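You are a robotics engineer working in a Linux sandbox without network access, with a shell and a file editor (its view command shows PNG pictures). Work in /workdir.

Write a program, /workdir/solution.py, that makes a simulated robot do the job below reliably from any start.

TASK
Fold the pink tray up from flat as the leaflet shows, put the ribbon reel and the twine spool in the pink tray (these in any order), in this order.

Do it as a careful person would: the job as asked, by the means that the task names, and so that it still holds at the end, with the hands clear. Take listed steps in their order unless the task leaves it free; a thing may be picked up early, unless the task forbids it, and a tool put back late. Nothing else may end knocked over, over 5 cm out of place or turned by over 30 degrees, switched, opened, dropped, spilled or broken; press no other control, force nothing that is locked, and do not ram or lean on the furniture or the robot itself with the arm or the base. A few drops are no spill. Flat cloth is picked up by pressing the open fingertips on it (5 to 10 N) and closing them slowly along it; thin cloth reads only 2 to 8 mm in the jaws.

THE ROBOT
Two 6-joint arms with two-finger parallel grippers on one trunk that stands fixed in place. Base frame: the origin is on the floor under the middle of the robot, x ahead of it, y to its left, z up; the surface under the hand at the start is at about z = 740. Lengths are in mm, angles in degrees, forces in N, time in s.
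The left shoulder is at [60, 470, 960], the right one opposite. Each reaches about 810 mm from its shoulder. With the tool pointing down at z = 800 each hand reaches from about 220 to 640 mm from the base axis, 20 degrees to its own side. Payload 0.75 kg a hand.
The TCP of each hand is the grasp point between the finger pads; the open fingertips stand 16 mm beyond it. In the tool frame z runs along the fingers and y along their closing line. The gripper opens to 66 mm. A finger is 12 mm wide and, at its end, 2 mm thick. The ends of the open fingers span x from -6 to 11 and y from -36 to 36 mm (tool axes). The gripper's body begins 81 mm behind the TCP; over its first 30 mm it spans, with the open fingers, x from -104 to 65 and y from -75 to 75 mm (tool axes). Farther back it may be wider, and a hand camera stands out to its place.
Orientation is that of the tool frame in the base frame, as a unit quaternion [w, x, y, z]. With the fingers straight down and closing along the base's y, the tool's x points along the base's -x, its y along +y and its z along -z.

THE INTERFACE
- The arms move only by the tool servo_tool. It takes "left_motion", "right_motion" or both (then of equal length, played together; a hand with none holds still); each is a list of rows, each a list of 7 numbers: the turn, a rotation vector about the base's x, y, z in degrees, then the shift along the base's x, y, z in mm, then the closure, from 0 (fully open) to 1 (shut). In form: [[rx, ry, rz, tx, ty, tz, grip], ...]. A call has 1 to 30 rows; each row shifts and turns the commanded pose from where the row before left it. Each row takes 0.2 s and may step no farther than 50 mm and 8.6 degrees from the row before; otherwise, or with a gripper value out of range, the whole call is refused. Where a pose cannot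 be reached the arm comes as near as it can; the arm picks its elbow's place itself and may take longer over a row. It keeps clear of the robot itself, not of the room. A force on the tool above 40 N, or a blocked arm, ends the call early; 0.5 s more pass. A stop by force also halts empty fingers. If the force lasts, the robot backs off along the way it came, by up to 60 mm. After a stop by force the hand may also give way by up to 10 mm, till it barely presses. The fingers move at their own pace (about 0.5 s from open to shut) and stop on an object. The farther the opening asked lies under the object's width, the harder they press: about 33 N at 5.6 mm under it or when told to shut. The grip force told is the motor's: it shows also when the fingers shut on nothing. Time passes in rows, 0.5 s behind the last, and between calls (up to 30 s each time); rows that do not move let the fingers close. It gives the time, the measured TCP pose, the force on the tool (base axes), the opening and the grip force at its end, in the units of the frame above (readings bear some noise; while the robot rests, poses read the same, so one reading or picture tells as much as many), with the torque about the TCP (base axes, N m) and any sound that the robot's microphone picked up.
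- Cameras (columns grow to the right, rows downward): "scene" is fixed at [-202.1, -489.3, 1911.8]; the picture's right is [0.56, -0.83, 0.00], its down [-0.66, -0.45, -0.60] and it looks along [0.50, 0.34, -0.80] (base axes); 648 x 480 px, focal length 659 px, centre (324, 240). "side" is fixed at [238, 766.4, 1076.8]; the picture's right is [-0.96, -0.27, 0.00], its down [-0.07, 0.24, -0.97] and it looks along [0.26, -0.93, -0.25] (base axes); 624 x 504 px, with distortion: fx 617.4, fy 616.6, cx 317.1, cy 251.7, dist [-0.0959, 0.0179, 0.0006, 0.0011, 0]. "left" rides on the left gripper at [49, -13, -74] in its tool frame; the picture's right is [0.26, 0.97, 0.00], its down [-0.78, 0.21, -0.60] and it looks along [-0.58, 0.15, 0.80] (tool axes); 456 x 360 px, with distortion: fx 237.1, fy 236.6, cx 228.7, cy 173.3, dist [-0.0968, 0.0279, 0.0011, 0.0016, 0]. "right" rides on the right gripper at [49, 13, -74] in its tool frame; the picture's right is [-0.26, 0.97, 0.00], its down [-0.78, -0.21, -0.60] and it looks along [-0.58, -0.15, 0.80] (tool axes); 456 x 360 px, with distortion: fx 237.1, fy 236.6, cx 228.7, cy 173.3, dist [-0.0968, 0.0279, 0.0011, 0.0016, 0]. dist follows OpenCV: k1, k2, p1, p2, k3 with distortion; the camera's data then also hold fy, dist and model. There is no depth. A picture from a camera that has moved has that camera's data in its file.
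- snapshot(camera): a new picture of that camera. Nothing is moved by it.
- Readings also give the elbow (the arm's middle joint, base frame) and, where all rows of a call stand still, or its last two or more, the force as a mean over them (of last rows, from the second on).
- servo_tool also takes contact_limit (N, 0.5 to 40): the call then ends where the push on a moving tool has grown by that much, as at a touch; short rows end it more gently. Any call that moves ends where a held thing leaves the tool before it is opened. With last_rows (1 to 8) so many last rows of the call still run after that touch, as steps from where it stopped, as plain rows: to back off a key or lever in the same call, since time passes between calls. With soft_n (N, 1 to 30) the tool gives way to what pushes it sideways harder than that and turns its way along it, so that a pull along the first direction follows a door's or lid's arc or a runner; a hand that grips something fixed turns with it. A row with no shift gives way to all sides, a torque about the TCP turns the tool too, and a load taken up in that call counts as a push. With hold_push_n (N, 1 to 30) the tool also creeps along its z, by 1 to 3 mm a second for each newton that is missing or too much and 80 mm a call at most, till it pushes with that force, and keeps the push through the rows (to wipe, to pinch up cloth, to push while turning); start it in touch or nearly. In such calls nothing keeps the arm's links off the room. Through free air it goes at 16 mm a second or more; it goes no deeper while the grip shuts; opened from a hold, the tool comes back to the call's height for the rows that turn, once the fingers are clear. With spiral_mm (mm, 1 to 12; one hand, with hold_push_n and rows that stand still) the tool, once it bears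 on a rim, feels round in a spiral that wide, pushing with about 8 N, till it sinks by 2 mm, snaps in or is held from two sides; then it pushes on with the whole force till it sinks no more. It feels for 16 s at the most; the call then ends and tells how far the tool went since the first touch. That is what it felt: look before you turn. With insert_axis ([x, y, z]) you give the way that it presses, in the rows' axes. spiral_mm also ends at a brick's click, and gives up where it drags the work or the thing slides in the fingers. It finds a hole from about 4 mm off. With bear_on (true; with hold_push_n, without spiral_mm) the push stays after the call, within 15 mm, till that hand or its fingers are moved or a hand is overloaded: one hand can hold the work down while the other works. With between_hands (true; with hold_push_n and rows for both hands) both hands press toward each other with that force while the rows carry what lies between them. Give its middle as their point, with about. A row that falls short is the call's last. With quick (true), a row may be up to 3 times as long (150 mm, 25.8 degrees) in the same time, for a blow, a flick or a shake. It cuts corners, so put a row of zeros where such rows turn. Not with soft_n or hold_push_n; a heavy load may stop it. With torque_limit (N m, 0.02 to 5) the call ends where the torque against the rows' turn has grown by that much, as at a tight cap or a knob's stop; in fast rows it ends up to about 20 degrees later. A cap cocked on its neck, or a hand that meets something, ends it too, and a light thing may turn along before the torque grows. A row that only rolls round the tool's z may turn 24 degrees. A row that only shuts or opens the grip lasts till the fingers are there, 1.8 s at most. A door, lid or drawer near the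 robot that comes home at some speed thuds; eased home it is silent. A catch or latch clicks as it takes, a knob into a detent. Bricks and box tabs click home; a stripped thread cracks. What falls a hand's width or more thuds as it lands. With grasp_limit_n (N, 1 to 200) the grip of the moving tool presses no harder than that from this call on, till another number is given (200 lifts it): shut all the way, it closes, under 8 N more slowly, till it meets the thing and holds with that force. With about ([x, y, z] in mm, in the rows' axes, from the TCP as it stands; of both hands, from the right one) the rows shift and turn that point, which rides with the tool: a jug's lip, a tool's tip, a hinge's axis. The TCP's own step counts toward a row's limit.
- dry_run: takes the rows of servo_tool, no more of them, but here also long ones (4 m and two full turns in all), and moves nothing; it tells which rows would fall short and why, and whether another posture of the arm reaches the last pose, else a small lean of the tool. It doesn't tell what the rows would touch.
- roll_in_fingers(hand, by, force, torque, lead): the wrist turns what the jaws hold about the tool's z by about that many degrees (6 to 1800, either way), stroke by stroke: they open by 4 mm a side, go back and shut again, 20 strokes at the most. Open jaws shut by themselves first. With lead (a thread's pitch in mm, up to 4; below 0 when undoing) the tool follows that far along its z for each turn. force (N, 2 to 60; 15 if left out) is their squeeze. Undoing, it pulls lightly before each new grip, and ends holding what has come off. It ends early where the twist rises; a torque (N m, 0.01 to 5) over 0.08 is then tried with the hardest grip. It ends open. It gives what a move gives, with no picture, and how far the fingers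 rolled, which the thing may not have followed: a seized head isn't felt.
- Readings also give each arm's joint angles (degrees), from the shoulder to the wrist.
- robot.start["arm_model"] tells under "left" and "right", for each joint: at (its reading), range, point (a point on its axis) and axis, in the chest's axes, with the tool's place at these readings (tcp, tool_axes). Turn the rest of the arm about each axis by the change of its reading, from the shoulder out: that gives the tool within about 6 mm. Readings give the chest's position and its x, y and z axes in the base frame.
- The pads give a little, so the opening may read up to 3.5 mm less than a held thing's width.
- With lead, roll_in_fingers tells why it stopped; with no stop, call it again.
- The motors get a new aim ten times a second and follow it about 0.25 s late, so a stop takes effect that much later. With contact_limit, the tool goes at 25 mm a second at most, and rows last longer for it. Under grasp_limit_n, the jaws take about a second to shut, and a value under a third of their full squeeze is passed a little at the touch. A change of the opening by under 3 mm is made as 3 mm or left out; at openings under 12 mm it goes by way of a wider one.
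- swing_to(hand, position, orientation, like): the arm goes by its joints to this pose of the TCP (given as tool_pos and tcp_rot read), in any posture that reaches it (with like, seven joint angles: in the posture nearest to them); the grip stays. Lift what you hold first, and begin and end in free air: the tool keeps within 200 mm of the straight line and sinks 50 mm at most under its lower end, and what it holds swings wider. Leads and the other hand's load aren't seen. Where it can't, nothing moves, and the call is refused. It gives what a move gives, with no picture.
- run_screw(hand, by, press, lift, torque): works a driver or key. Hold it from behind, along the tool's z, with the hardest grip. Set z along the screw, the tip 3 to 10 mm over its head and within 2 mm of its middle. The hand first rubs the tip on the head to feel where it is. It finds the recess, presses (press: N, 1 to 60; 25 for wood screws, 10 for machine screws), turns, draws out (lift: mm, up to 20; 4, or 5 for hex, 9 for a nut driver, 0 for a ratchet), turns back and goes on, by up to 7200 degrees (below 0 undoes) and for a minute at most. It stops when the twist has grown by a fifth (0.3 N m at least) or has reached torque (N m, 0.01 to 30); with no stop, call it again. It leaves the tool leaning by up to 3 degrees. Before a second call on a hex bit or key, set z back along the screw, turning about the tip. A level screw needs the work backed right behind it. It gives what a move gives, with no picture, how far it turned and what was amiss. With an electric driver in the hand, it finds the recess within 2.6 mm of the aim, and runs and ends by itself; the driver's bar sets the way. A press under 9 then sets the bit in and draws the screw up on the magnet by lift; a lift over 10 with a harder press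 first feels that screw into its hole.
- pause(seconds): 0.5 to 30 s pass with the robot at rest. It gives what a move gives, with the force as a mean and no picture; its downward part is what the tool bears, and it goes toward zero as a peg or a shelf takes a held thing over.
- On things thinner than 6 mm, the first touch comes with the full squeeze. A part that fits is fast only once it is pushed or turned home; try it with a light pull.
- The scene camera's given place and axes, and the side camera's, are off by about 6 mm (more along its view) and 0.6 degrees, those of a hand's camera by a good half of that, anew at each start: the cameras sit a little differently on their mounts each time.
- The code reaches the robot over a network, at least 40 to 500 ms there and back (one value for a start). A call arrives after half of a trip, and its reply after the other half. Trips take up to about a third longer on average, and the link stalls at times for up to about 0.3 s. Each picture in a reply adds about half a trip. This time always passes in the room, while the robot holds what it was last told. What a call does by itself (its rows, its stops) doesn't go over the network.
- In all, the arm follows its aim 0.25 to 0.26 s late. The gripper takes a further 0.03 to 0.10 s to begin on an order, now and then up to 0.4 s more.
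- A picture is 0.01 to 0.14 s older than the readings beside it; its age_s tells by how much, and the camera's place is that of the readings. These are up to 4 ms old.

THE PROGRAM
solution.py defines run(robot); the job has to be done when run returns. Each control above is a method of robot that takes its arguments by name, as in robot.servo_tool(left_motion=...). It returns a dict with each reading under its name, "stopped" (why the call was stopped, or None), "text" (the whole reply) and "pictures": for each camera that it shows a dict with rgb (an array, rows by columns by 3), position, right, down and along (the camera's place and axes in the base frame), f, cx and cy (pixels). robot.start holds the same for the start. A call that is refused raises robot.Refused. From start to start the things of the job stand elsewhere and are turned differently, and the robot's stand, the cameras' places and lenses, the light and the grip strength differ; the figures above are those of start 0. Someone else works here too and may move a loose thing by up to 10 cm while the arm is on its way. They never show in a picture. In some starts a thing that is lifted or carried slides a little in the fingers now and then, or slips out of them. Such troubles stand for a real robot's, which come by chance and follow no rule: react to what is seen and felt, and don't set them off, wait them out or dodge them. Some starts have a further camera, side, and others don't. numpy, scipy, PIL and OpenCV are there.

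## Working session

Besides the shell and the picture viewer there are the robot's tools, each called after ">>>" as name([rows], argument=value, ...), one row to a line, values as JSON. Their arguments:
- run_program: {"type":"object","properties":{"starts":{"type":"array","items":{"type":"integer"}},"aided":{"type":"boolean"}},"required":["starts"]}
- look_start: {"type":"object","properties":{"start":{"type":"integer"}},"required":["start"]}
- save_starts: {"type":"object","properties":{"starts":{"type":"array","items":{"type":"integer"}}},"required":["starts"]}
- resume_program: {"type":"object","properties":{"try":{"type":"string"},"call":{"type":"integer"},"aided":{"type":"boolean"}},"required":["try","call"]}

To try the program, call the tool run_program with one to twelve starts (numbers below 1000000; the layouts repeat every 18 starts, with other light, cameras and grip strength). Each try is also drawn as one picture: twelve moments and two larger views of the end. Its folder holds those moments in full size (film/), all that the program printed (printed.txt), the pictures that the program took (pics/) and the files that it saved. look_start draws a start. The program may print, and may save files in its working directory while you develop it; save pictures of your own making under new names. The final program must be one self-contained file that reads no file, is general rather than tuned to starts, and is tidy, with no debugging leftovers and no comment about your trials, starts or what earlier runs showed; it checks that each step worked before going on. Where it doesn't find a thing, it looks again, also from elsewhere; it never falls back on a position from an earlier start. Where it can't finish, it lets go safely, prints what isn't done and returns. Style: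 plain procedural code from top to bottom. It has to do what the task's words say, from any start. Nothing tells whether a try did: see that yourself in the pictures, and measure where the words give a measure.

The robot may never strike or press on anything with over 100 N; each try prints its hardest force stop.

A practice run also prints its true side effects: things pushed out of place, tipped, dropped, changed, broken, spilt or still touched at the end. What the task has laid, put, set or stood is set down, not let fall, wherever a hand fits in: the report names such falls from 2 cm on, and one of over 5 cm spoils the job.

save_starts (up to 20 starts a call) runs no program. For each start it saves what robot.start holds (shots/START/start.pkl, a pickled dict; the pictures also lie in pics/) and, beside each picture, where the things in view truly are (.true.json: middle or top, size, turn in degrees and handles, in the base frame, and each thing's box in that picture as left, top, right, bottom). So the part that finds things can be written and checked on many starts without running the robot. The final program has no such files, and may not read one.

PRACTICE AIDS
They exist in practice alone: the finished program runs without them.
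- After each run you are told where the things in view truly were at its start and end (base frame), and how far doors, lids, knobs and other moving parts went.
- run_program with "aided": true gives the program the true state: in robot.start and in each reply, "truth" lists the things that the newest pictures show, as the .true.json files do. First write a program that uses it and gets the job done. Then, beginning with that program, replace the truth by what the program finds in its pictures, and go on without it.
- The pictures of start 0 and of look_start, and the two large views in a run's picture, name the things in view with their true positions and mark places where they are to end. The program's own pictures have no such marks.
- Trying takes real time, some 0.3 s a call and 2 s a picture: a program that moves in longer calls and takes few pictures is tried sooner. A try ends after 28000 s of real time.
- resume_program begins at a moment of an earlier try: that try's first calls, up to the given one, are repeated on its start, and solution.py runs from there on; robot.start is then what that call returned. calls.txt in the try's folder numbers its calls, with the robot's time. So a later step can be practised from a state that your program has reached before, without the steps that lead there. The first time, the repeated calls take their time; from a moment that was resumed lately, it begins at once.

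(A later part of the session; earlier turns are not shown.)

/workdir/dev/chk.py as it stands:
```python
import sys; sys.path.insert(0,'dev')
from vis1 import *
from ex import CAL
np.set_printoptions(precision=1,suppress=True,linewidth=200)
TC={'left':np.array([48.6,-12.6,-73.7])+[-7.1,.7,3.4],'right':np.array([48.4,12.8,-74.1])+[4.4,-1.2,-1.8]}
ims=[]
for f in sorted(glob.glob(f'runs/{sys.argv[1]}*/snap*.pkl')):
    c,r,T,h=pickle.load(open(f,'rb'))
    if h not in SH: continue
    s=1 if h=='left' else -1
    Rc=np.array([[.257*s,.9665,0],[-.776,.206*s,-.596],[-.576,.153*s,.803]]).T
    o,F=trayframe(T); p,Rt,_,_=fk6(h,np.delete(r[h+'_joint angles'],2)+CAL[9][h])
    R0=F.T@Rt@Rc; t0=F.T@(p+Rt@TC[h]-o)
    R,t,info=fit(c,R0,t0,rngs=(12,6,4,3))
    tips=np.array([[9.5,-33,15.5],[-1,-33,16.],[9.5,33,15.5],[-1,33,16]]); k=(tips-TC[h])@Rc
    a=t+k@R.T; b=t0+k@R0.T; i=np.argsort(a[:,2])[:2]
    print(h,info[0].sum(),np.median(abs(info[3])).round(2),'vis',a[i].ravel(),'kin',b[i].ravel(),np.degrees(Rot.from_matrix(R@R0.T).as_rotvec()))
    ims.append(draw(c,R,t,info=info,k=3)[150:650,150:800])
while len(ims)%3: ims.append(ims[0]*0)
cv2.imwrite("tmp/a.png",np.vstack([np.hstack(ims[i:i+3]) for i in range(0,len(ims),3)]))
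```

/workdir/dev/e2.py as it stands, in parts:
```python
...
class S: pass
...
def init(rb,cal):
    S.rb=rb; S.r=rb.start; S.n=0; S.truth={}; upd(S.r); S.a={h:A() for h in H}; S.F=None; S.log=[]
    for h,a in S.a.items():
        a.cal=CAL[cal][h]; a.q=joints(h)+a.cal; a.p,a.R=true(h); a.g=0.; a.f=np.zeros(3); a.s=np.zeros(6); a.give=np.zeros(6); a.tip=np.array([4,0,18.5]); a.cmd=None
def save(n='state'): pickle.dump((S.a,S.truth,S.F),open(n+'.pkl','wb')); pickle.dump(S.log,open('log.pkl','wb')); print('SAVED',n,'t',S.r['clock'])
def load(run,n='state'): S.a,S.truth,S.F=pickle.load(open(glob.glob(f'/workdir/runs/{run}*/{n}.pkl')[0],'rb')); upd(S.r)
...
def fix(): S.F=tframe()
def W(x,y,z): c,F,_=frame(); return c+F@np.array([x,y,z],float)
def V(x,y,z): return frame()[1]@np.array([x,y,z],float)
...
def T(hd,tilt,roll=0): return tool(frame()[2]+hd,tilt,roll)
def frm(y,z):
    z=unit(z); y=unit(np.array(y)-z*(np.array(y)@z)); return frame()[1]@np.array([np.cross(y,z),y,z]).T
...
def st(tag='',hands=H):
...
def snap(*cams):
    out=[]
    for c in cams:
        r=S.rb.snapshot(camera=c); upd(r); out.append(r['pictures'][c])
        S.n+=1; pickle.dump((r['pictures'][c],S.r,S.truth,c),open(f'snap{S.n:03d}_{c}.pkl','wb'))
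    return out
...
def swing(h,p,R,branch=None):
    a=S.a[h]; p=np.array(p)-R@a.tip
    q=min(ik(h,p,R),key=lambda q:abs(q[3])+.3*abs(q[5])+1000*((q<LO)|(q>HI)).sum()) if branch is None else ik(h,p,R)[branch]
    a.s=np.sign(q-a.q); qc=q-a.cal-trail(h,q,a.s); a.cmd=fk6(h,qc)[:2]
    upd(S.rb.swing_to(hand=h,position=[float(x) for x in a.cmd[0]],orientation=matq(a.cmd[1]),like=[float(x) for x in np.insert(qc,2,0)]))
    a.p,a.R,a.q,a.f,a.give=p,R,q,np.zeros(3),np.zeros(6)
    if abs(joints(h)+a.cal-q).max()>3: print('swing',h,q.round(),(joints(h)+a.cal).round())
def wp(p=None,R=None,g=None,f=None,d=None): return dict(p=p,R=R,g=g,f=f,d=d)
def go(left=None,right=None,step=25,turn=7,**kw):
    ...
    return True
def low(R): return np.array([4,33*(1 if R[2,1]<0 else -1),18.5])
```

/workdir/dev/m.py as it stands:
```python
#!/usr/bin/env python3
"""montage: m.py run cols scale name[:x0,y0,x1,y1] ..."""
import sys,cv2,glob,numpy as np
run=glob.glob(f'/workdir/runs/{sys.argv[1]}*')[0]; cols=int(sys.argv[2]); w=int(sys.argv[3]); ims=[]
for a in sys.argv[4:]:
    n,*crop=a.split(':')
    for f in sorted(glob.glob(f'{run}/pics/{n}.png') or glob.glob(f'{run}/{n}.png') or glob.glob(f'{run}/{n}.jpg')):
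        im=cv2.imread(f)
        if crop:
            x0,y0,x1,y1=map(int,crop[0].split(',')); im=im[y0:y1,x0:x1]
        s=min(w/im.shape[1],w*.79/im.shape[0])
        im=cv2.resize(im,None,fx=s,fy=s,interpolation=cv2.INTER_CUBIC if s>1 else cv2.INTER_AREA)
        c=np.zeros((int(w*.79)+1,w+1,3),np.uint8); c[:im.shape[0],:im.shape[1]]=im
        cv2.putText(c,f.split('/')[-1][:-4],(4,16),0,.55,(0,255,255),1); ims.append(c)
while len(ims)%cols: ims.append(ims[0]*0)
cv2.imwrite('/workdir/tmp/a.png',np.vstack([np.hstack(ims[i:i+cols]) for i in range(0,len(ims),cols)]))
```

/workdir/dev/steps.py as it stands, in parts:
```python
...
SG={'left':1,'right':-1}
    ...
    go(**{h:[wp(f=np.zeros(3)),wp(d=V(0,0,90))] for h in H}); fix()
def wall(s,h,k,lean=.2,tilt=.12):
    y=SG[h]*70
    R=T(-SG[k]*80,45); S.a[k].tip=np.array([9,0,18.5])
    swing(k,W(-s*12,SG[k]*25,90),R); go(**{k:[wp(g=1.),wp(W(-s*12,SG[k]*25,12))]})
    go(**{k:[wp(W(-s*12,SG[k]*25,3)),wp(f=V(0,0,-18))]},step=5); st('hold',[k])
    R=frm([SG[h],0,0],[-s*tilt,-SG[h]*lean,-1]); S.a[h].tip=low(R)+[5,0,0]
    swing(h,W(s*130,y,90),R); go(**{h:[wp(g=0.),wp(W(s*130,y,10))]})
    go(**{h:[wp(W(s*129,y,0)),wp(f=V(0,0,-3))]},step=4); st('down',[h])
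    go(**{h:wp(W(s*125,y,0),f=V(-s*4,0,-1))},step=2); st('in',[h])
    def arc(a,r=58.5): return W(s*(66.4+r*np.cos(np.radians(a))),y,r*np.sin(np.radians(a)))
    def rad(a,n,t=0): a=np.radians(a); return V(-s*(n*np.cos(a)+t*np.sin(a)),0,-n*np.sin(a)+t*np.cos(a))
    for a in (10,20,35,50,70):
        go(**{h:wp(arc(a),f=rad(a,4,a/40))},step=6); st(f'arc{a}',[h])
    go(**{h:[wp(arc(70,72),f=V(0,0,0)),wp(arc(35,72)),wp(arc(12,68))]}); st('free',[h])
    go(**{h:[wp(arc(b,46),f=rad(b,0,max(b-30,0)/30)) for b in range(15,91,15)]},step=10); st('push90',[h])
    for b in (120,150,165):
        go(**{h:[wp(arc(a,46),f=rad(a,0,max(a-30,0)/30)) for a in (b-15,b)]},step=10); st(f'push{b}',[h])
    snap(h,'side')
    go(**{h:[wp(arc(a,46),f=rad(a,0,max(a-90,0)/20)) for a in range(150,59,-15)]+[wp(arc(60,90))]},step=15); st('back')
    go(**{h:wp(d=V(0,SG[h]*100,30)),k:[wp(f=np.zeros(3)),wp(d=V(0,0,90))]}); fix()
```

>>> run_program(starts=[9], aided=true)

```text
start 9: the program ran to its end; ended at 79 s after 49 calls; force stops 0; side effects: none; picture: runs/019_start9/film.png
truly, at the start (base frame, mm): pink tray middle [352.0, 71.0, 741.0], turned -97.0 degrees; ribbon reel middle [463.0, 372.0, 750.0], turned -128.0 degrees; pink tray inside top [356.0, 70.0, 743.0], turned -97.0 degrees; twine spool middle [458.0, -329.0, 755.0], turned 75.0 degrees; pink tray right inner wall middle [326.0, -129.0, 741.0], turned to 0.0 degrees (shut 90.0, open 0.0); pink tray right wall top middle [330.0, -97.0, 741.0], turned to 0.0 degrees (shut 90.0, open 0.0); pink tray right outer wall middle [334.0, -65.0, 741.0], turned to 0.0 degrees (shut 90.0, open 0.0); pink tray right back ear middle [428.0, -75.0, 741.0], turned to 0.0 degrees (shut 90.0, open 0.0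); pink tray right front ear middle [241.0, -50.0, 741.0], turned to 0.0 degrees (shut 90.0, open 0.0); pink tray left outer wall middle [370.0, 207.0, 741.0], turned to 0.0 degrees (shut 90.0, open 0.0); pink tray left front ear middle [276.0, 217.0, 741.0], turned to 0.0 degrees (shut 90.0, open 0.0); pink tray front wall middle [257.0, 83.0, 741.0], turned to 0.0 degrees (shut 90.0, open 0.0); pink tray back wall middle [447.0, 59.0, 741.0], turned to 0.0 degrees (shut 90.0, open 0.0); pink tray left wall top middle [374.0, 239.0, 741.0], turned to 0.0 degrees (shut 90.0, open 0.0); pink tray left inner wall middle [378.0, 271.0, 741.0], turned to 0.0 degrees (shut 90.0, open 0.0); pink tray left back ear middle [463.0, 192.0, 741.0], turned to 0.0 degrees (shut 90.0, open 0.0)
truly, at the end (base frame, mm): pink tray middle [385.0, -25.0, 741.0], turned -93.0 degrees; ribbon reel middle [463.0, 372.0, 750.0], turned -128.0 degrees; pink tray inside top [389.0, -25.0, 743.0], turned -93.0 degrees; twine spool middle [458.0, -329.0, 755.0], turned 75.0 degrees; pink tray right front ear middle [283.0, -154.0, 742.0], turned to 0.0 degrees (shut 90.0, open 0.0); pink tray back wall middle [481.0, -31.0, 742.0], turned to 0.0 degrees (shut 90.0, open 0.0); pink tray right wall top middle [375.0, -195.0, 742.0], turned to 0.1 degrees (shut 90.0, open 0.0); pink tray left outer wall middle [394.0, 112.0, 742.0], turned to 0.0 degrees (shut 90.0, open 0.0); pink tray right outer wall middle [377.0, -162.0, 742.0], turned to 0.0 degrees (shut 90.0, open 0.0); pink tray front wall middle [290.0, -19.0, 742.0], turned to 0.1 degrees (shut 90.0, open 0.0); pink tray right inner wall middle [373.0, -226.0, 742.0], turned to 0.0 degrees (shut 90.0, open 0.0); pink tray left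 back ear middle [488.0, 104.0, 742.0], turned to 0.0 degrees (shut 90.0, open 0.0); pink tray left wall top middle [396.0, 144.0, 742.0], turned to 0.1 degrees (shut 90.0, open 0.0); pink tray left front ear middle [300.0, 115.0, 742.0], turned to 0.0 degrees (shut 90.0, open 0.0); pink tray left inner wall middle [398.0, 176.0, 742.0], turned to -0.0 degrees (shut 90.0, open 0.0); pink tray right back ear middle [471.0, -165.0, 742.0], turned to 0.0 degrees (shut 90.0, open 0.0)
truly, parts that move: pink tray right inner wall turns from 90 (shut) to 0 (open) degrees: 0 at the start, 0 to 0 on the way, 0 at the end; pink tray right wall top turns from 90 (shut) to 0 (open) degrees: 0 at the start, 0 to 0.1 on the way, 0.1 at the end; pink tray right outer wall turns from 90 (shut) to 0 (open) degrees: 0 at the start, 0 to 0.1 on the way, 0 at the end; pink tray right back ear turns from 90 (shut) to 0 (open) degrees: 0 at the start, 0 to 0 on the way, 0 at the end; pink tray right front ear turns from 90 (shut) to 0 (open) degrees: 0 at the start, 0 to 0 on the way, 0 at the end; pink tray left outer wall turns from 90 (shut) to 0 (open) degrees: 0 at the start, 0 to 0 on the way, 0 at the end; pink tray left front ear turns from 90 (shut) to 0 (open) degrees: 0 at the start, 0 to 0 on the way, 0 at the end; pink tray front wall turns from 90 (shut) to 0 (open) degrees: 0 at the start, 0 to 0.1 on the way, 0.1 at the end
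dragged t12 @386,-23,741 y-93 |l [37 24 3] e[1.5 0.8 0.1] F[-6 6 6] |r [66 -232 4] e[-1.5 2.2 1.2] F[2 7 1]
SAVED a t 13.5
hold t19 @386,-24,741 y-93 |l [-12 26 1] e[-0.5 1.2 -1.5] F[-1 0 25]
down t25 @386,-24,741 y-93 |r [130 -71 2] e[1.4 -1.2 2.1] F[3 1 11]
in t26 @386,-24,741 y-93 |r [126 -70 2] e[1 -0.2 2.3] F[13 7 -3]
arc10 t27 @386,-24,741 y-93 f=5 |r [125 -71 8] e[0.9 -1.4 -2.6] F[14 8 -7]
arc20 t28 @385,-24,741 y-93 |r [107 -62 15] e[-14.2 7.8 -5 ] F[10 9 -5]
arc35 t29 @385,-24,741 y-93 |r [103 -65 28] e[-11.8 4.7 -5.9] F[10 8 -4]
arc50 t31 @385,-24,741 y-93 |r [93 -66 39] e[-11.5 4.2 -6.1] F[10 8 -3]
arc70 t32 @385,-24,741 y-93 |r [76 -68 47] e[-10.9 2.1 -8.3] F[10 8 -4]
free t34 @385,-24,741 y-93 |r [132 -69 15] e[-0.9 1.3 1.1] F[-9 -7 2]
push90 t37 @385,-24,741 y-93 |r [62 -68 44] e[-4.8 1.6 -1.7] F[8 7 -4]
push120 t39 @385,-24,741 y-93 |r [36 -68 36] e[-7.6 1.9 -4.1] F[7 8 -5]
push150 t40 @385,-24,741 y-93 |r [18 -71 16] e[-8.2 -1.4 -7.4] F[1 0 2]
push165 t42 @385,-24,741 y-93 |r [17 -73 5] e[-5.2 -3.5 -7.3] F[1 1 3]
back t45 @385,-24,741 y-93 |l [-14 26 1] e[-2.3 0.6 -1.7] F[-1 1 26] |r [111 -69 79] e[-0.3 1.1 0.6] F[-8 -8 0]
hold t52 @385,-25,741 y-93 |l [14 27 2] e[1.5 2.2 -1.4] F[-2 1 24]
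down t57 @385,-25,741 y-93 |r [-130 -71 0] e[-1.1 -0.7 0.5] F[-1 -0 7]
in t58 @385,-25,741 y-93 |r [-122 -72 1] e[3 -1.7 1.1] F[-7 -3 -3]
arc10 t59 @385,-25,741 y-93 |r [-114 -71 11] e[10.3 -1.5 1.3] F[-1 0 -5]
arc20 t60 @385,-25,741 y-93 |r [-113 -71 21] e[8.9 -1.3 0.9] F[0 1 -5]
arc35 t61 @385,-25,741 y-93 |r [-106 -72 34] e[8.4 -2.3 -0 ] F[-2 0 -6]
arc50 t62 @385,-25,741 y-93 |r [-97 -74 43] e[7.4 -3.7 -1.8] F[-1 0 -5]
arc70 t64 @385,-25,741 y-93 |r [-81 -75 50] e[5.2 -4.8 -4.5] F[-5 -6 2]
free t66 @385,-25,741 y-93 |r [-132 -71 13] e[0.9 -1.4 -1.2] F[1 0 3]
push90 t69 @385,-25,741 y-93 |r [-62 -71 47] e[4.7 -1.2 0.7] F[-5 -6 1]
push120 t70 @385,-25,741 y-93 |r [-38 -74 39] e[5.6 -3.6 -1.3] F[-5 -6 2]
push150 t72 @385,-25,741 y-93 |r [-25 -74 18] e[1.9 -3.8 -4.7] F[-5 -5 2]
push165 t73 @385,-25,741 y-93 |r [-22 -74 6] e[-0.2 -4.1 -5.5] F[-5 -6 2]
back t77 @385,-25,741 y-93 |l [14 27 2] e[1.6 2.3 -1.4] F[-2 3 26] |r [-111 -70 78] e[0.2 -0.2 0.1] F[5 7 -3]
SAVED state t 79.1
```

```bash
cd /workdir; cat > solution.py <<'EOF'
import sys; sys.path.insert(0,'/workdir/dev')
from steps import *
def run(robot):
    init(robot,9); load('019','a'); fix(); h='right'; k='left'
    R=T(-SG[k]*80,45); S.a[k].tip=np.array([9,0,18.5])
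    swing(k,W(0,25,90),R); go(**{k:[wp(g=1.),wp(W(0,25,12))]})
    go(**{k:[wp(W(0,25,3)),wp(f=V(0,0,-15))]},step=5); st('hold',[k]); snap(k)
    y=-70
    for s,tilt,lean in ((1,.12,.2),(-1,.12,.2),(-1,.2,0)):
        fix()
        R=frm([SG[h],0,0],[-s*tilt,-SG[h]*lean,-1]); S.a[h].tip=np.array([9 if lean else 4,33*np.sign(R[:,1]@V(s,0,0)),18.5])
        swing(h,W(s*130,y,50),R); go(**{h:[wp(g=0.),wp(W(s*130,y,10))]})
        go(**{h:[wp(W(s*129,y,0)),wp(f=V(0,0,-3))]},step=4); st('down',[h]); snap(h)
        go(**{h:wp(W(s*125,y,0),f=V(-s*4,0,-1))},step=2); st('in',[h]); snap(h)
        go(**{h:wp(W(s*124,y,8),f=V(-s*4,0,0))},step=6); st('up',[h]); snap(h)
        go(**{h:[wp(d=V(s*8,0,0),f=np.zeros(3)),wp(d=V(0,0,30))]})
    save()
EOF
```

```text
(no output)
```

>>> resume_program(try="019_start9", call=6, aided=true)

```text
start 9: the program ran to its end; ended at 46 s after 31 calls; force stops 0; side effects: ct box is still touched; picture: runs/020_start9/film.png
truly, at the start (base frame, mm): pink tray middle [352.0, 71.0, 741.0], turned -97.0 degrees; ribbon reel middle [463.0, 372.0, 750.0], turned -128.0 degrees; pink tray inside top [356.0, 70.0, 743.0], turned -97.0 degrees; twine spool middle [458.0, -329.0, 755.0], turned 75.0 degrees; pink tray right inner wall middle [326.0, -129.0, 741.0], turned to 0.0 degrees (shut 90.0, open 0.0); pink tray right wall top middle [330.0, -97.0, 741.0], turned to 0.0 degrees (shut 90.0, open 0.0); pink tray right outer wall middle [334.0, -65.0, 741.0], turned to 0.0 degrees (shut 90.0, open 0.0); pink tray right back ear middle [428.0, -75.0, 741.0], turned to 0.0 degrees (shut 90.0, open 0.0); pink tray right front ear middle [241.0, -50.0, 741.0], turned to 0.0 degrees (shut 90.0, open 0.0); pink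 tray left outer wall middle [370.0, 207.0, 741.0], turned to 0.0 degrees (shut 90.0, open 0.0); pink tray left front ear middle [276.0, 217.0, 741.0], turned to 0.0 degrees (shut 90.0, open 0.0); pink tray front wall middle [257.0, 83.0, 741.0], turned to 0.0 degrees (shut 90.0, open 0.0); pink tray back wall middle [447.0, 59.0, 741.0], turned to 0.0 degrees (shut 90.0, open 0.0); pink tray left wall top middle [374.0, 239.0, 741.0], turned to 0.0 degrees (shut 90.0, open 0.0); pink tray left inner wall middle [378.0, 271.0, 741.0], turned to 0.0 degrees (shut 90.0, open 0.0); pink tray left back ear middle [463.0, 192.0, 741.0], turned to 0.0 degrees (shut 90.0, open 0.0)
truly, at the end (base frame, mm): pink tray middle [385.0, -23.0, 741.0], turned -93.0 degrees; ribbon reel middle [463.0, 372.0, 750.0], turned -128.0 degrees; pink tray inside top [389.0, -24.0, 743.0], turned -93.0 degrees; twine spool middle [458.0, -329.0, 755.0], turned 75.0 degrees; pink tray front wall middle [289.0, -18.0, 741.0], turned to -0.0 degrees (shut 90.0, open 0.0); pink tray right front ear middle [284.0, -153.0, 742.0], turned to 0.0 degrees (shut 90.0, open 0.0); pink tray back wall middle [480.0, -28.0, 742.0], turned to 0.8 degrees (shut 90.0, open 0.0); pink tray left outer wall middle [392.0, 114.0, 742.0], turned to 0.1 degrees (shut 90.0, open 0.0); pink tray left front ear middle [298.0, 116.0, 742.0], turned to 0.0 degrees (shut 90.0, open 0.0); pink tray right outer wall middle [378.0, -161.0, 742.0], turned to 0.0 degrees (shut 90.0, open 0.0); pink tray left wall top middle [394.0, 146.0, 742.0], turned to 0.1 degrees (shut 90.0, open 0.0); pink tray left back ear middle [486.0, 106.0, 742.0], turned to 0.0 degrees (shut 90.0, open 0.0); pink tray right wall top middle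 [376.0, -193.0, 742.0], turned to 0.1 degrees (shut 90.0, open 0.0); pink tray left inner wall middle [395.0, 178.0, 742.0], turned to 0.0 degrees (shut 90.0, open 0.0); pink tray right inner wall middle [375.0, -225.0, 742.0], turned to 0.0 degrees (shut 90.0, open 0.0); pink tray right back ear middle [472.0, -163.0, 742.0], turned to 0.0 degrees (shut 90.0, open 0.0)
truly, parts that move: pink tray right inner wall turns from 90 (shut) to 0 (open) degrees: 0 at the start, 0 to 0 on the way, 0 at the end; pink tray right wall top turns from 90 (shut) to 0 (open) degrees: 0 at the start, 0 to 0.1 on the way, 0.1 at the end; pink tray right outer wall turns from 90 (shut) to 0 (open) degrees: 0 at the start, 0 to 0 on the way, 0 at the end; pink tray right back ear turns from 90 (shut) to 0 (open) degrees: 0 at the start, 0 to 0 on the way, 0 at the end; pink tray right front ear turns from 90 (shut) to 0 (open) degrees: 0 at the start, 0 to 0 on the way, 0 at the end; pink tray left outer wall turns from 90 (shut) to 0 (open) degrees: 0 at the start, 0 to 0.1 on the way, 0.1 at the end; pink tray left front ear turns from 90 (shut) to 0 (open) degrees: 0 at the start, 0 to 0 on the way, 0 at the end; pink tray front wall turns from 90 (shut) to 0 (open) degrees: 0 at the start, 0 to 0.2 on the way, -0 at the end
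hold t19 @386,-24,741 y-93 |l [-1 26 1] e[-0.8 0.9 -1.7] F[-1 0 20]
down t24 @386,-24,741 y-93 |r [130 -70 3] e[1.3 0.4 2.7] F[4 4 11]
in t26 @386,-24,741 y-93 |r [126 -69 2] e[0.7 0.6 2.5] F[15 10 -2]
up t27 @385,-24,741 y-93 f=4 |r [123 -71 7] e[-0.6 -0.9 -1.4] F[12 7 -5]
down t33 @384,-23,741 y-93 f=1 |r [-130 -71 -0] e[-1.4 -0.6 -0.2] F[1 1 12]
in t35 @385,-23,741 y-93 f=1 |r [-122 -69 2] e[2.8 1.1 2.4] F[-6 -3 -1]
up t36 @385,-23,741 y-93 f=1 |r [-114 -70 10] e[9.9 0 1.8] F[-0 1 -5]
down t41 @385,-23,741 y-93 f=1 |r [-130 -71 0] e[-1.2 -1.1 0.1] F[-2 -2 14]
in t43 @385,-23,741 y-93 f=1 |r [-122 -70 2] e[3.1 0.4 2.4] F[-6 -3 -2]
up t44 @385,-23,741 y-93 f=1 |r [-113 -69 11] e[11.2 0.9 2.8] F[1 3 -4]
SAVED state t 45.8
```

```bash
cd /workdir; python3 dev/chk.py 020; python3 dev/m.py 020 3 620 '0[1-9]*_right:60,90,400,360'
```

```text
left 17 0.04 vis [-33.7  23.8   1.5  31.6  32.7   2.7] kin [-33.6  22.8   2.7  31.6  32.9   3.4] [-1.1 -0.5 -1.1]
right 77 0.07 vis [127.8 -71.4   2.6 127.9 -61.    4.2] kin [130.  -72.2   5.5 130.  -61.8   7.1] [-0.   0.   0.1]
right 79 0.07 vis [124.1 -71.3   2.8 124.2 -60.9   4.5] kin [126.  -71.5   5.3 126.1 -61.1   7. ] [ 0.   0.1 -0.1]
right 79 0.17 vis [123.6 -70.8   4.8 123.7 -60.4   6.4] kin [125.6 -71.8   9.4 125.6 -61.4  11. ] [-0.   0.9  0. ]
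right 69 0.08 vis [-132.   -73.1    3.1 -132.   -62.8    4.7] kin [-129.7  -72.8    2.6 -129.7  -62.4    4.1] [0.6 0.4 0.2]
right 67 0.08 vis [-124.9  -72.6    5.2 -125.   -62.3    6.9] kin [-122.2  -70.8    5.2 -122.3  -60.4    6.8] [0.6 0.5 0.2]
right 68 0.09 vis [-115.9  -70.1   13.  -115.9  -59.7   14.7] kin [-114.1  -71.9   12.6 -114.1  -61.5   14.3] [0.5 0.3 0.1]
right 84 0.1 vis [-133.3  -64.1    2.3 -133.4  -74.6    2.7] kin [-130.3  -65.9    2.5 -130.4  -76.4    3.1] [0.5 0.1 0.2]
right 78 0.11 vis [-121.1  -61.6    5.9 -121.1  -72.2    6.3] kin [-122.6  -63.9    4.9 -122.6  -74.4    5.3] [ 0.7 -0.1  0.2]
right 80 0.12 vis [-115.9  -62.1   13.2 -115.9  -72.6   13.6] kin [-113.5  -63.4   13.3 -113.5  -73.9   13.7] [0.4 0.2 0.2]
```

View /workdir/tmp/a.png

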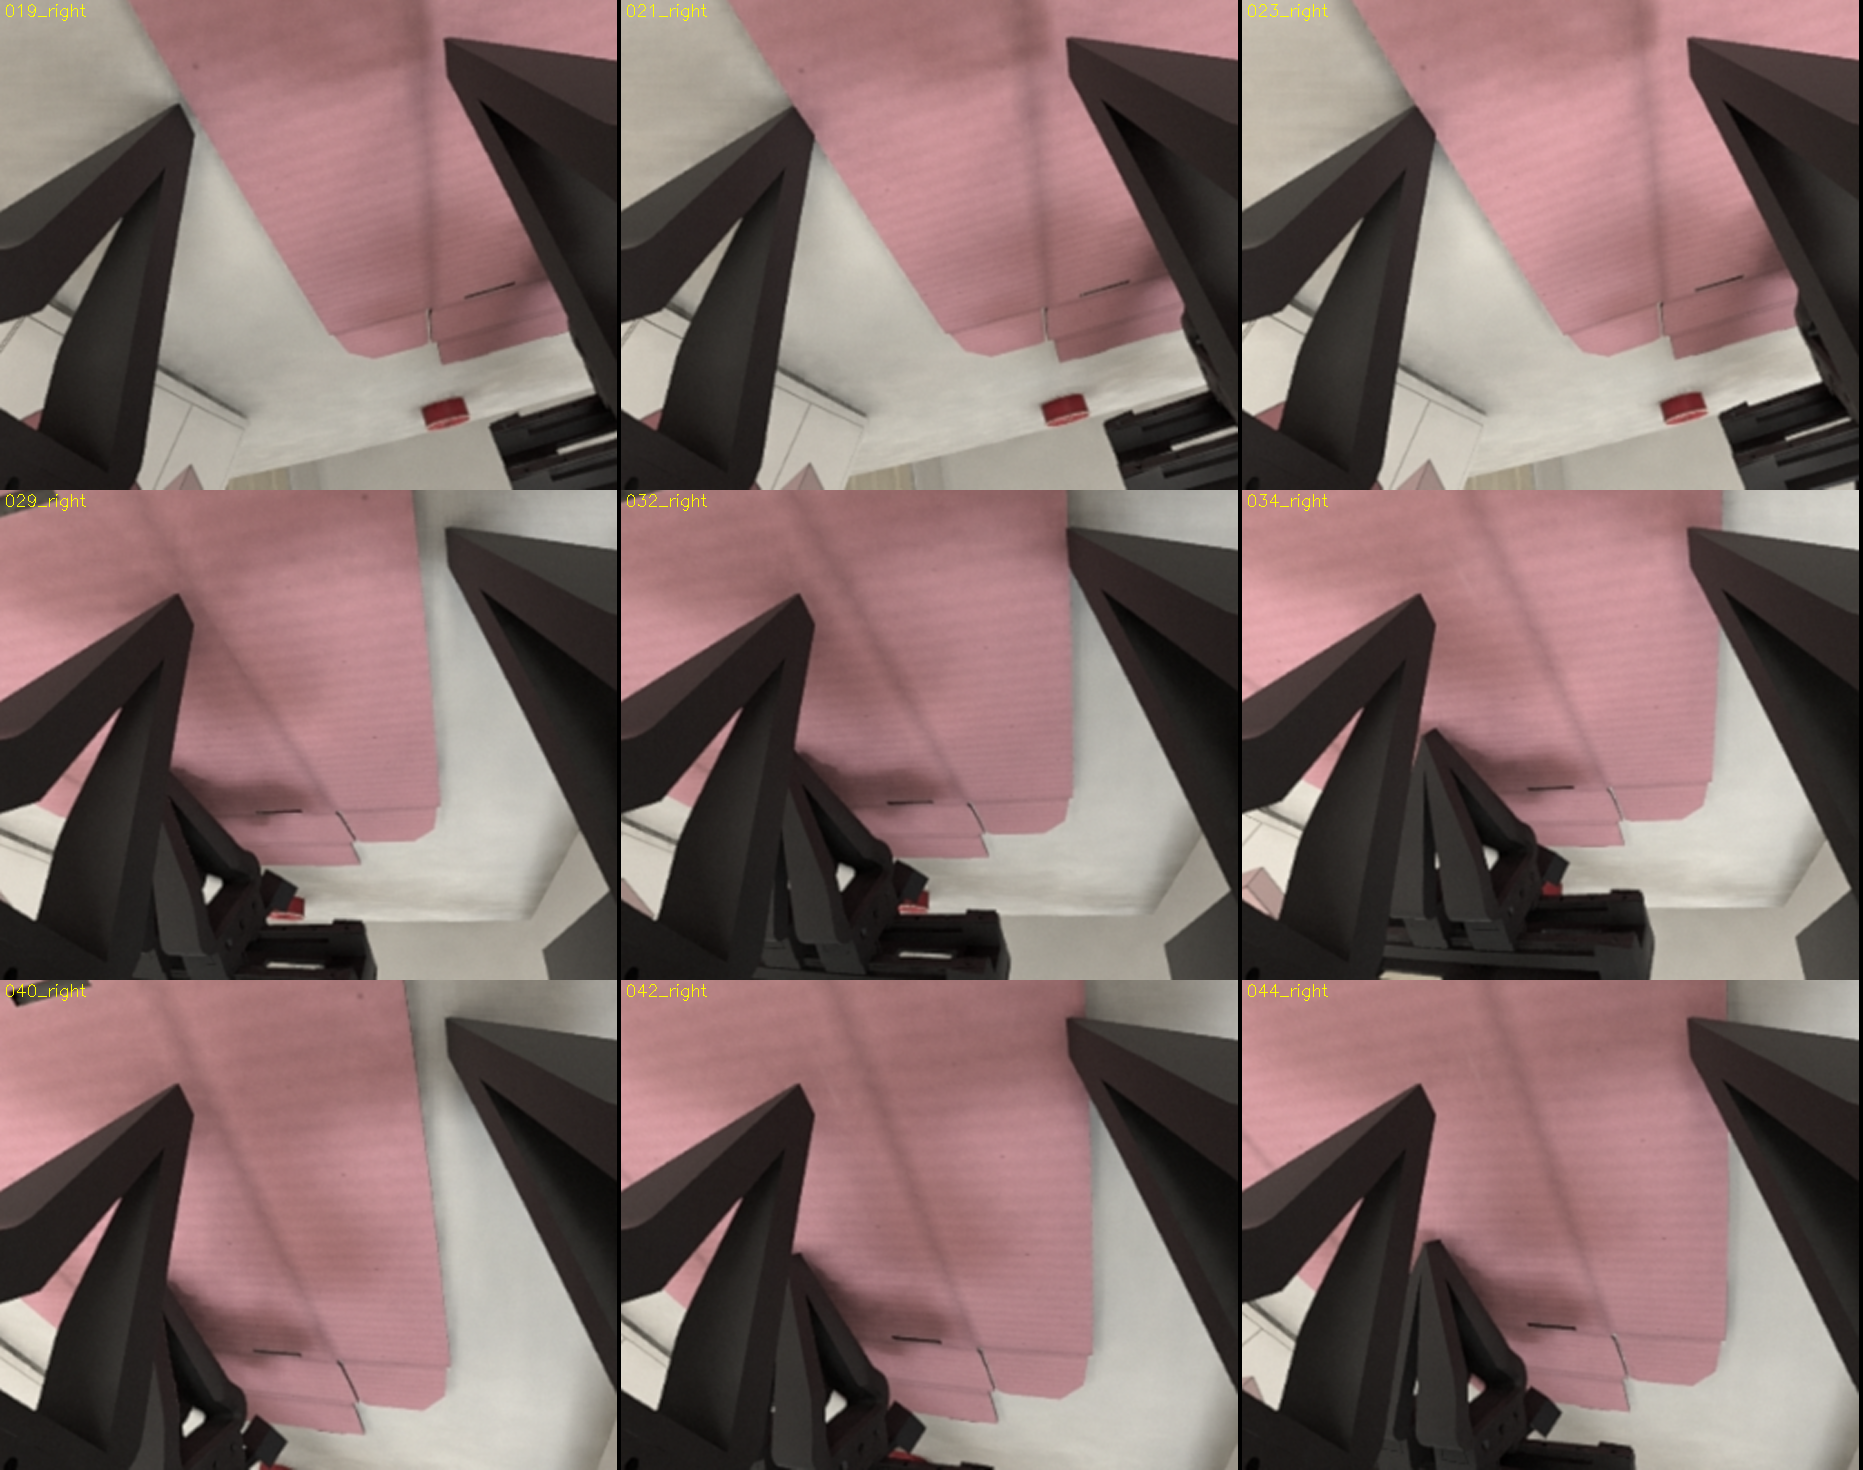

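```bash
cd /workdir; python3 - <<'EOF'
s=open('dev/e2.py').read()
s=s.replace("[4,33*(1 if","[4,34*(1 if")
open('dev/e2.py','w').write(s)
s=open('dev/steps.py').read()
s=s[:s.index('def wall')]+'''def wall(s,h,k,lean=.4,tilt=.15,N=8):
    y=SG[h]*30
    R=T(-SG[k]*80,45); S.a[k].tip=np.array([9,0,18.5])
    swing(k,W(-s*12,SG[k]*15,90),R); go(**{k:[wp(g=1.),wp(W(-s*12,SG[k]*15,12))]})
    go(**{k:[wp(W(-s*12,SG[k]*15,3)),wp(f=V(0,0,-18))]},step=5); st('hold',[k])
    R=frm([SG[h],0,0],[-s*tilt,-SG[h]*lean,-1]); S.a[h].tip=low(R)+[5,0,0]
    swing(h,W(s*130,y,90),R); go(**{h:[wp(g=0.),wp(W(s*130,y,10))]})
    go(**{h:[wp(W(s*129,y,0)),wp(f=V(0,0,-4))]},step=4); st('down',[h])
    go(**{h:[wp(W(s*125,y,0),f=V(-s*N,0,-4))],k:wp(f=V(s*N*.7,0,-18))},step=1); st('in',[h])
    def arc(a,r=58.5): return W(s*(66.4+r*np.cos(np.radians(a))),y,r*np.sin(np.radians(a)))
    def rad(a,n,t=0): a=np.radians(a); return V(-s*(n*np.cos(a)+t*np.sin(a)),0,-n*np.sin(a)+t*np.cos(a))
    for a in (5,10,15,20,35,50,70):
        go(**{h:wp(arc(a),f=rad(a,N,a/40))},step=6); st(f'arc{a}',[h])
    go(**{h:[wp(arc(70,72),f=V(0,0,0)),wp(arc(35,72)),wp(arc(12,68))],k:wp(f=V(0,0,-18))}); st('free',[h])
    go(**{h:[wp(arc(b,46),f=rad(b,0,max(b-30,0)/30)) for b in range(15,91,15)]},step=10); st('push90',[h])
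    for b in (120,150,165):
        go(**{h:[wp(arc(a,46),f=rad(a,0,max(a-30,0)/30)) for a in (b-15,b)]},step=10); st(f'push{b}',[h])
    snap(h,'side')
    go(**{h:[wp(arc(a,46),f=rad(a,0,max(a-90,0)/20)) for a in range(150,59,-15)]+[wp(arc(60,90))]},step=15); st('back')
    go(**{h:wp(d=V(0,SG[h]*100,30)),k:[wp(f=np.zeros(3)),wp(d=V(0,0,90))]}); fix()
'''
open('dev/steps.py','w').write(s)
EOF
cat > solution.py <<'EOF'
import sys; sys.path.insert(0,'/workdir/dev')
from steps import *
def run(robot):
    init(robot,9); load('019','a'); fix()
    wall(1,'right','left')
    wall(-1,'right','left')
    snap('side')
    save()
EOF
```

```text
(no output)
```

>>> resume_program(try="019_start9", call=6, aided=true)

```text
start 9: the program ran to its end; ended at 83 s after 47 calls; force stops 0; side effects: none; picture: runs/021_start9/film.png
truly, at the start (base frame, mm): pink tray middle [352.0, 71.0, 741.0], turned -97.0 degrees; ribbon reel middle [463.0, 372.0, 750.0], turned -128.0 degrees; pink tray inside top [356.0, 70.0, 743.0], turned -97.0 degrees; twine spool middle [458.0, -329.0, 755.0], turned 75.0 degrees; pink tray right inner wall middle [326.0, -129.0, 741.0], turned to 0.0 degrees (shut 90.0, open 0.0); pink tray right wall top middle [330.0, -97.0, 741.0], turned to 0.0 degrees (shut 90.0, open 0.0); pink tray right outer wall middle [334.0, -65.0, 741.0], turned to 0.0 degrees (shut 90.0, open 0.0); pink tray right back ear middle [428.0, -75.0, 741.0], turned to 0.0 degrees (shut 90.0, open 0.0); pink tray right front ear middle [241.0, -50.0, 741.0], turned to 0.0 degrees (shut 90.0, open 0.0); pink tray left outer wall middle [370.0, 207.0, 741.0], turned to 0.0 degrees (shut 90.0, open 0.0); pink tray left front ear middle [276.0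, 217.0, 741.0], turned to 0.0 degrees (shut 90.0, open 0.0); pink tray front wall middle [257.0, 83.0, 741.0], turned to 0.0 degrees (shut 90.0, open 0.0); pink tray back wall middle [447.0, 59.0, 741.0], turned to 0.0 degrees (shut 90.0, open 0.0); pink tray left wall top middle [374.0, 239.0, 741.0], turned to 0.0 degrees (shut 90.0, open 0.0); pink tray left inner wall middle [378.0, 271.0, 741.0], turned to 0.0 degrees (shut 90.0, open 0.0); pink tray left back ear middle [463.0, 192.0, 741.0], turned to 0.0 degrees (shut 90.0, open 0.0)
truly, at the end (base frame, mm): pink tray middle [380.0, -24.0, 741.0], turned -97.0 degrees; ribbon reel middle [463.0, 372.0, 750.0], turned -128.0 degrees; pink tray inside top [384.0, -24.0, 743.0], turned -97.0 degrees; twine spool middle [458.0, -329.0, 755.0], turned 75.0 degrees; pink tray back wall middle [475.0, -35.0, 742.0], turned to 0.0 degrees (shut 90.0, open 0.0); pink tray right front ear middle [271.0, -146.0, 742.0], turned to 0.0 degrees (shut 90.0, open 0.0); pink tray front wall middle [285.0, -12.0, 742.0], turned to 0.0 degrees (shut 90.0, open 0.0); pink tray left outer wall middle [396.0, 113.0, 742.0], turned to 0.0 degrees (shut 90.0, open 0.0); pink tray right outer wall middle [364.0, -160.0, 742.0], turned to 0.0 degrees (shut 90.0, open 0.0); pink tray right wall top middle [360.0, -192.0, 742.0], turned to 0.0 degrees (shut 90.0, open 0.0); pink tray right inner wall middle [356.0, -224.0, 742.0], turned to -0.0 degrees (shut 90.0, open 0.0); pink tray left back ear middle [489.0, 99.0, 742.0], turned to 0.0 degrees (shut 90.0, open 0.0); pink tray left wall top middle [400.0, 145.0, 742.0], turned to 0.1 degrees (shut 90.0, open 0.0); pink tray left front ear middle [302.0, 121.0, 742.0], turned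 to 0.0 degrees (shut 90.0, open 0.0); pink tray right back ear middle [458.0, -168.0, 742.0], turned to 0.0 degrees (shut 90.0, open 0.0); pink tray left inner wall middle [404.0, 177.0, 742.0], turned to -0.0 degrees (shut 90.0, open 0.0)
truly, parts that move: pink tray right inner wall turns from 90 (shut) to 0 (open) degrees: 0 at the start, 0 to 0 on the way, -0 at the end; pink tray right wall top turns from 90 (shut) to 0 (open) degrees: 0 at the start, 0 to 0.1 on the way, 0 at the end; pink tray right outer wall turns from 90 (shut) to 0 (open) degrees: 0 at the start, 0 to 0 on the way, 0 at the end; pink tray right back ear turns from 90 (shut) to 0 (open) degrees: 0 at the start, 0 to 0 on the way, 0 at the end; pink tray right front ear turns from 90 (shut) to 0 (open) degrees: 0 at the start, 0 to 0 on the way, 0 at the end; pink tray left outer wall turns from 90 (shut) to 0 (open) degrees: 0 at the start, 0 to 0.1 on the way, 0 at the end; pink tray left front ear turns from 90 (shut) to 0 (open) degrees: 0 at the start, 0 to 0.1 on the way, 0 at the end; pink tray front wall turns from 90 (shut) to 0 (open) degrees: 0 at the start, 0 to 0 on the way, 0 at the end
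12 16 2] e[0.3 0.9 -1.5] F[-1 -0 23]
down t24 @386,-24,741 y-93 |r [129 -30 3] e[0.3 0.1 3.2] F[-1 -2 11]
in t26 @384,-24,741 y-93 |r [125 -32 3] e[-0.2 -2.3 2.6] F[7 -2 -1]
arc5 t27 @383,-23,741 y-94 f=1 |r [124 -33 3] e[-1.1 -2.5 -1.8] F[9 0 -5]
arc10 t28 @383,-23,741 y-94 f=4 |r [123 -33 7] e[-0.9 -2.6 -2.9] F[18 9 -6]
arc15 t29 @381,-24,741 y-95 f=6 |r [121 -35 9] e[-2.1 -5 -6.2] F[17 8 -7]
arc20 t30 @380,-24,741 y-95 f=8 |r [119 -36 11] e[-2.4 -6.4 -9 ] F[12 2 -6]
arc35 t31 @378,-24,741 y-97 |r [85 -18 20] e[-29.6 12.4 -13.1] F[9 10 -4]
arc50 t32 @379,-24,741 y-97 |r [78 -23 28] e[-25.9 7.2 -16.6] F[9 9 -4]
arc70 t34 @379,-24,741 y-97 |r [69 -30 37] e[-17.6 0.2 -18 ] F[9 8 -4]
free t36 @380,-24,741 y-97 |r [133 -29 15] e[-0.3 0.9 0.6] F[-9 -8 3]
push90 t39 @380,-24,741 y-97 |r [60 -26 45] e[-5.9 4 -0.6] F[9 8 -4]
push120 t40 @380,-24,741 y-97 |r [34 -27 36] e[-9 3.1 -4.1] F[8 9 -4]
push150 t42 @380,-24,741 y-97 |r [32 -26 32] e[5.9 3.6 9.2] F[4 2 14]
push165 t43 @380,-24,741 y-97 |r [35 -24 32] e[13.3 5.8 20.3] F[6 1 20]
back t47 @380,-24,741 y-97 |l [-17 14 1] e[-4.8 -1.3 -2 ] F[-2 1 24] |r [111 -29 78] e[-0.1 0.8 0.5] F[-9 -8 1]
hold t54 @380,-24,741 y-97 |l [14 17 1] e[2 2.1 -1.5] F[-0 0 24]
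TEXT ["right hand out of reach, approached as far as the arm can: row 5 (row 5: the arm would meet the robot's body; short by 8.0 mm and 0.0 degrees)"]
down t58 @380,-24,741 y-97 |r [-131 -33 3] e[-2.1 -3.2 2.9] F[0 1 2]
in t60 @380,-24,741 y-97 |r [-104 -34 7] e[21.2 -4 6.6] F[-2 -3 2]
arc5 t61 @380,-24,741 y-97 |r [-102 -30 17] e[23.1 0.5 11.5] F[1 0 -5]
arc10 t62 @380,-24,741 y-97 |r [-101 -30 21] e[23.4 -0.1 10.5] F[1 1 -5]
arc15 t63 @380,-24,741 y-97 |r [-102 -31 25] e[21.1 -0.8 9.7] F[-0 1 -5]
arc20 t64 @380,-24,741 y-97 |r [-100 -31 29] e[21.3 -1.3 9.2] F[0 2 -5]
arc35 t65 @380,-24,741 y-97 |r [-95 -34 39] e[19.7 -3.8 5.9] F[-1 0 -6]
arc50 t66 @380,-24,741 y-97 |r [-88 -35 49] e[15.9 -5.1 4.1] F[-1 0 -5]
arc70 t68 @380,-24,741 y-97 |r [-76 -37 56] e[10.9 -6.8 1.4] F[-3 -1 -4]
free t70 @380,-24,741 y-97 |r [-131 -28 24] e[2.1 1.8 9.4] F[1 1 2]
push90 t73 @380,-24,741 y-97 |r [-59 -28 55] e[7.4 1.7 9.4] F[-4 -6 1]
push120 t74 @380,-24,741 y-97 |r [-36 -32 48] e[7.2 -1.9 7.7] F[-5 -7 2]
push150 t76 @380,-24,741 y-97 |r [-22 -28 34] e[4.4 2.3 11.2] F[-6 -7 8]
push165 t77 @380,-24,741 y-97 |r [-16 -21 34] e[5.7 8.5 22 ] F[-7 -12 17]
back t80 @380,-24,741 y-97 |l [14 18 2] e[1.6 2.5 -1.2] F[1 -3 13] |r [-110 -27 88] e[1.5 2.5 9.9] F[3 8 -4]
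SAVED state t 82.9
```

```bash
cd /workdir; cat >> dev/steps.py <<'EOF'
def crease(s,h,lean=.2,tilt=2,N=7,P=14,y=70,top=50):
    y=SG[h]*y; fix()
    R=frm([SG[h],0,0],[-s*np.tan(np.radians(tilt)),-SG[h]*lean,-1]); S.a[h].tip=np.array([9,-34*np.sign(R[:,1]@V(s,0,0)),18.5])
    swing(h,W(s*60,y,80),R); go(**{h:[wp(g=0.),wp(W(s*60,y,12))]})
    go(**{h:[wp(W(s*60,y,3)),wp(f=V(0,0,-P))]},step=4); st('down',[h]); snap(h)
    go(**{h:[wp(g=1.)]*4},grasp_limit_n=N); st('shut',[h]); snap(h)
    for a in (8,20,35,top):
        go(**{h:wp(R=rot(V(0,-s,0),a)@R)},turn=5); st(f'turn{a}',[h])
    snap(h,'side')
    go(**{h:[wp(g=0.)]*2+[wp(f=np.zeros(3)),wp(d=V(0,0,70))]}); st('free',[h])
EOF
cat > solution.py <<'EOF'
import sys; sys.path.insert(0,'/workdir/dev')
from steps import *
def run(robot):
    init(robot,9); load('019','a'); fix()
    go(left=wp(d=V(0,100,30)))
    crease(1,'right')
    crease(-1,'right',lean=.3)
    snap('side')
    save()
EOF
```

```text
(no output)
```

>>> resume_program(try="019_start9", call=6, aided=true)

```text
start 9: the program ran to its end; ended at 63 s after 28 calls; force stops 0; side effects: ct box is still touched; picture: runs/022_start9/film.png
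truly, at the start (base frame, mm): pink tray middle [352.0, 71.0, 741.0], turned -97.0 degrees; ribbon reel middle [463.0, 372.0, 750.0], turned -128.0 degrees; pink tray inside top [356.0, 70.0, 743.0], turned -97.0 degrees; twine spool middle [458.0, -329.0, 755.0], turned 75.0 degrees; pink tray right inner wall middle [326.0, -129.0, 741.0], turned to 0.0 degrees (shut 90.0, open 0.0); pink tray right wall top middle [330.0, -97.0, 741.0], turned to 0.0 degrees (shut 90.0, open 0.0); pink tray right outer wall middle [334.0, -65.0, 741.0], turned to 0.0 degrees (shut 90.0, open 0.0); pink tray right back ear middle [428.0, -75.0, 741.0], turned to 0.0 degrees (shut 90.0, open 0.0); pink tray right front ear middle [241.0, -50.0, 741.0], turned to 0.0 degrees (shut 90.0, open 0.0); pink tray left outer wall middle [370.0, 207.0, 741.0], turned to 0.0 degrees (shut 90.0, open 0.0); pink tray left front ear middle [276.0, 217.0, 741.0], turned to 0.0 degrees (shut 90.0, open 0.0); pink tray front wall middle [257.0, 83.0, 741.0], turned to 0.0 degrees (shut 90.0, open 0.0); pink tray back wall middle [447.0, 59.0, 741.0], turned to 0.0 degrees (shut 90.0, open 0.0); pink tray left wall top middle [374.0, 239.0, 741.0], turned to 0.0 degrees (shut 90.0, open 0.0); pink tray left inner wall middle [378.0, 271.0, 741.0], turned to 0.0 degrees (shut 90.0, open 0.0); pink tray left back ear middle [463.0, 192.0, 741.0], turned to 0.0 degrees (shut 90.0, open 0.0)
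truly, at the end (base frame, mm): pink tray middle [369.0, -29.0, 794.0], turned -93.0 degrees; ribbon reel middle [463.0, 372.0, 750.0], turned -128.0 degrees; twine spool middle [458.0, -329.0, 755.0], turned 75.0 degrees; pink tray right front ear middle [267.0, -153.0, 829.0], turned to 0.2 degrees (shut 90.0, open 0.0); pink tray front wall middle [274.0, -23.0, 793.0], turned to 0.1 degrees (shut 90.0, open 0.0); pink tray right outer wall middle [361.0, -161.0, 830.0], turned to -0.1 degrees (shut 90.0, open 0.0); pink tray right wall top middle [359.0, -193.0, 839.0], turned to 0.1 degrees (shut 90.0, open 0.0); pink tray left inner wall middle [381.0, 167.0, 747.0], turned to 1.1 degrees (shut 90.0, open 0.0); pink tray left wall top middle [379.0, 135.0, 752.0], turned to 1.3 degrees (shut 90.0, open 0.0); pink tray right inner wall middle [357.0, -223.0, 847.0], turned to 0.2 degrees (shut 90.0, open 0.0); pink tray left outer wall middle [377.0, 104.0, 759.0], turned to 3.2 degrees (shut 90.0, open 0.0); pink tray right back ear middle [455.0, -164.0, 830.0], turned to 0.0 degrees (shut 90.0, open 0.0); pink tray back wall middle [465.0, -35.0, 794.0], turned to 0.2 degrees (shut 90.0, open 0.0); pink tray left back ear middle [471.0, 95.0, 759.0], turned to 0.6 degrees (shut 90.0, open 0.0); pink tray left front ear middle [283.0, 106.0, 758.0], turned to 1.2 degrees (shut 90.0, open 0.0); card tray leaflet middle [700.0, 0.0, 873.0], turned -94.0 degrees
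truly, parts that move: pink tray right inner wall turns from 90 (shut) to 0 (open) degrees: 0 at the start, 0 to 0.2 on the way, 0.2 at the end; pink tray right wall top turns from 90 (shut) to 0 (open) degrees: 0 at the start, 0 to 0.2 on the way, 0.1 at the end; pink tray right outer wall turns from 90 (shut) to 0 (open) degrees: 0 at the start, -0.1 to 0 on the way, -0.1 at the end; pink tray right back ear turns from 90 (shut) to 0 (open) degrees: 0 at the start, 0 to 0.1 on the way, 0 at the end; pink tray right front ear turns from 90 (shut) to 0 (open) degrees: 0 at the start, 0 to 0.2 on the way, 0.2 at the end; pink tray left outer wall turns from 90 (shut) to 0 (open) degrees: 0 at the start, 0 to 3.2 on the way, 3.2 at the end; pink tray left front ear turns from 90 (shut) to 0 (open) degrees: 0 at the start, 0 to 1.2 on the way, 1.2 at the end; pink tray front wall turns from 90 (shut) to 0 (open) degrees: 0 at the start, 0 to 0.5 on the way, 0.1 at the end
down t21 @386,-24,742 y-93 |r [59 -71 5] e[-0.6 -1.3 2 ] F[-5 -6 24]
shut t28 @386,-24,742 y-93 |r [59 -72 4] e[-0.5 -1.9 1.4] F[2 1 25]
turn8 t29 @386,-24,741 y-93 f=9 |r [59 -72 5] e[-0.8 -1.8 1.9] F[4 4 12]
turn20 t31 @388,-24,742 y-92 |r [55 -73 2] e[-5.1 -2.8 -0.8] F[-0 1 11] g49.5
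turn35 t32 @392,-25,741 y-92 |r [51 -75 -6] e[-9.3 -4.7 -9.3] F[-0 -0 3] g23.1
turn50 t34 @392,-25,742 y-92 |r [52 -83 -19] e[-8.1 -12.9 -21.9] F[2 1 6]
free t37 @377,-16,793 y-90 t14 Lo=2 Lt=1 |r [60 -70 74] e[0.2 0.4 0.9] F[1 -1 -5]
down t43 @357,-29,742 y-92 Lt=1 eLf=1 eLn=1 |r [-60 -73 3] e[-0.2 -2.7 0.4] F[2 -1 23]
shut t50 @357,-29,742 y-92 Lt=1 eLf=1 eLn=1 |r [-66 -72 3] e[-5.6 -2.2 -0.1] F[-0 -1 27] g53.7
turn8 t52 @356,-29,741 y-92 Lt=1 eLf=1 eLn=1 |r [-58 -71 2] e[2.4 -1.4 -1.1] F[0 -3 17] g35.1
turn20 t53 @352,-31,741 y-93 Lt=1 eLf=1 eLn=1 |r [-55 -73 -4] e[4.6 -3 -6.6] F[0 -1 11] g15.6
turn35 t54 @343,-36,741 y-93 Lt=1 eLf=1 eLn=1 |r [-62 -79 -13] e[-2.2 -8.7 -15.6] F[-3 -4 5]
turn50 t55 @345,-37,741 y-93 Lt=1 eLf=1 eLn=1 |r [-62 -82 -18] e[-2.1 -12.1 -20.7] F[-7 -6 5]
free t63 @369,-29,793 y-94 t15 Li=1 Lo=3 Lt=1 eLf=1 eLn=1 |r [-60 -69 73] e[-0.3 0.5 0.2] F[-0 -0 -4]
SAVED state t 63.1
```

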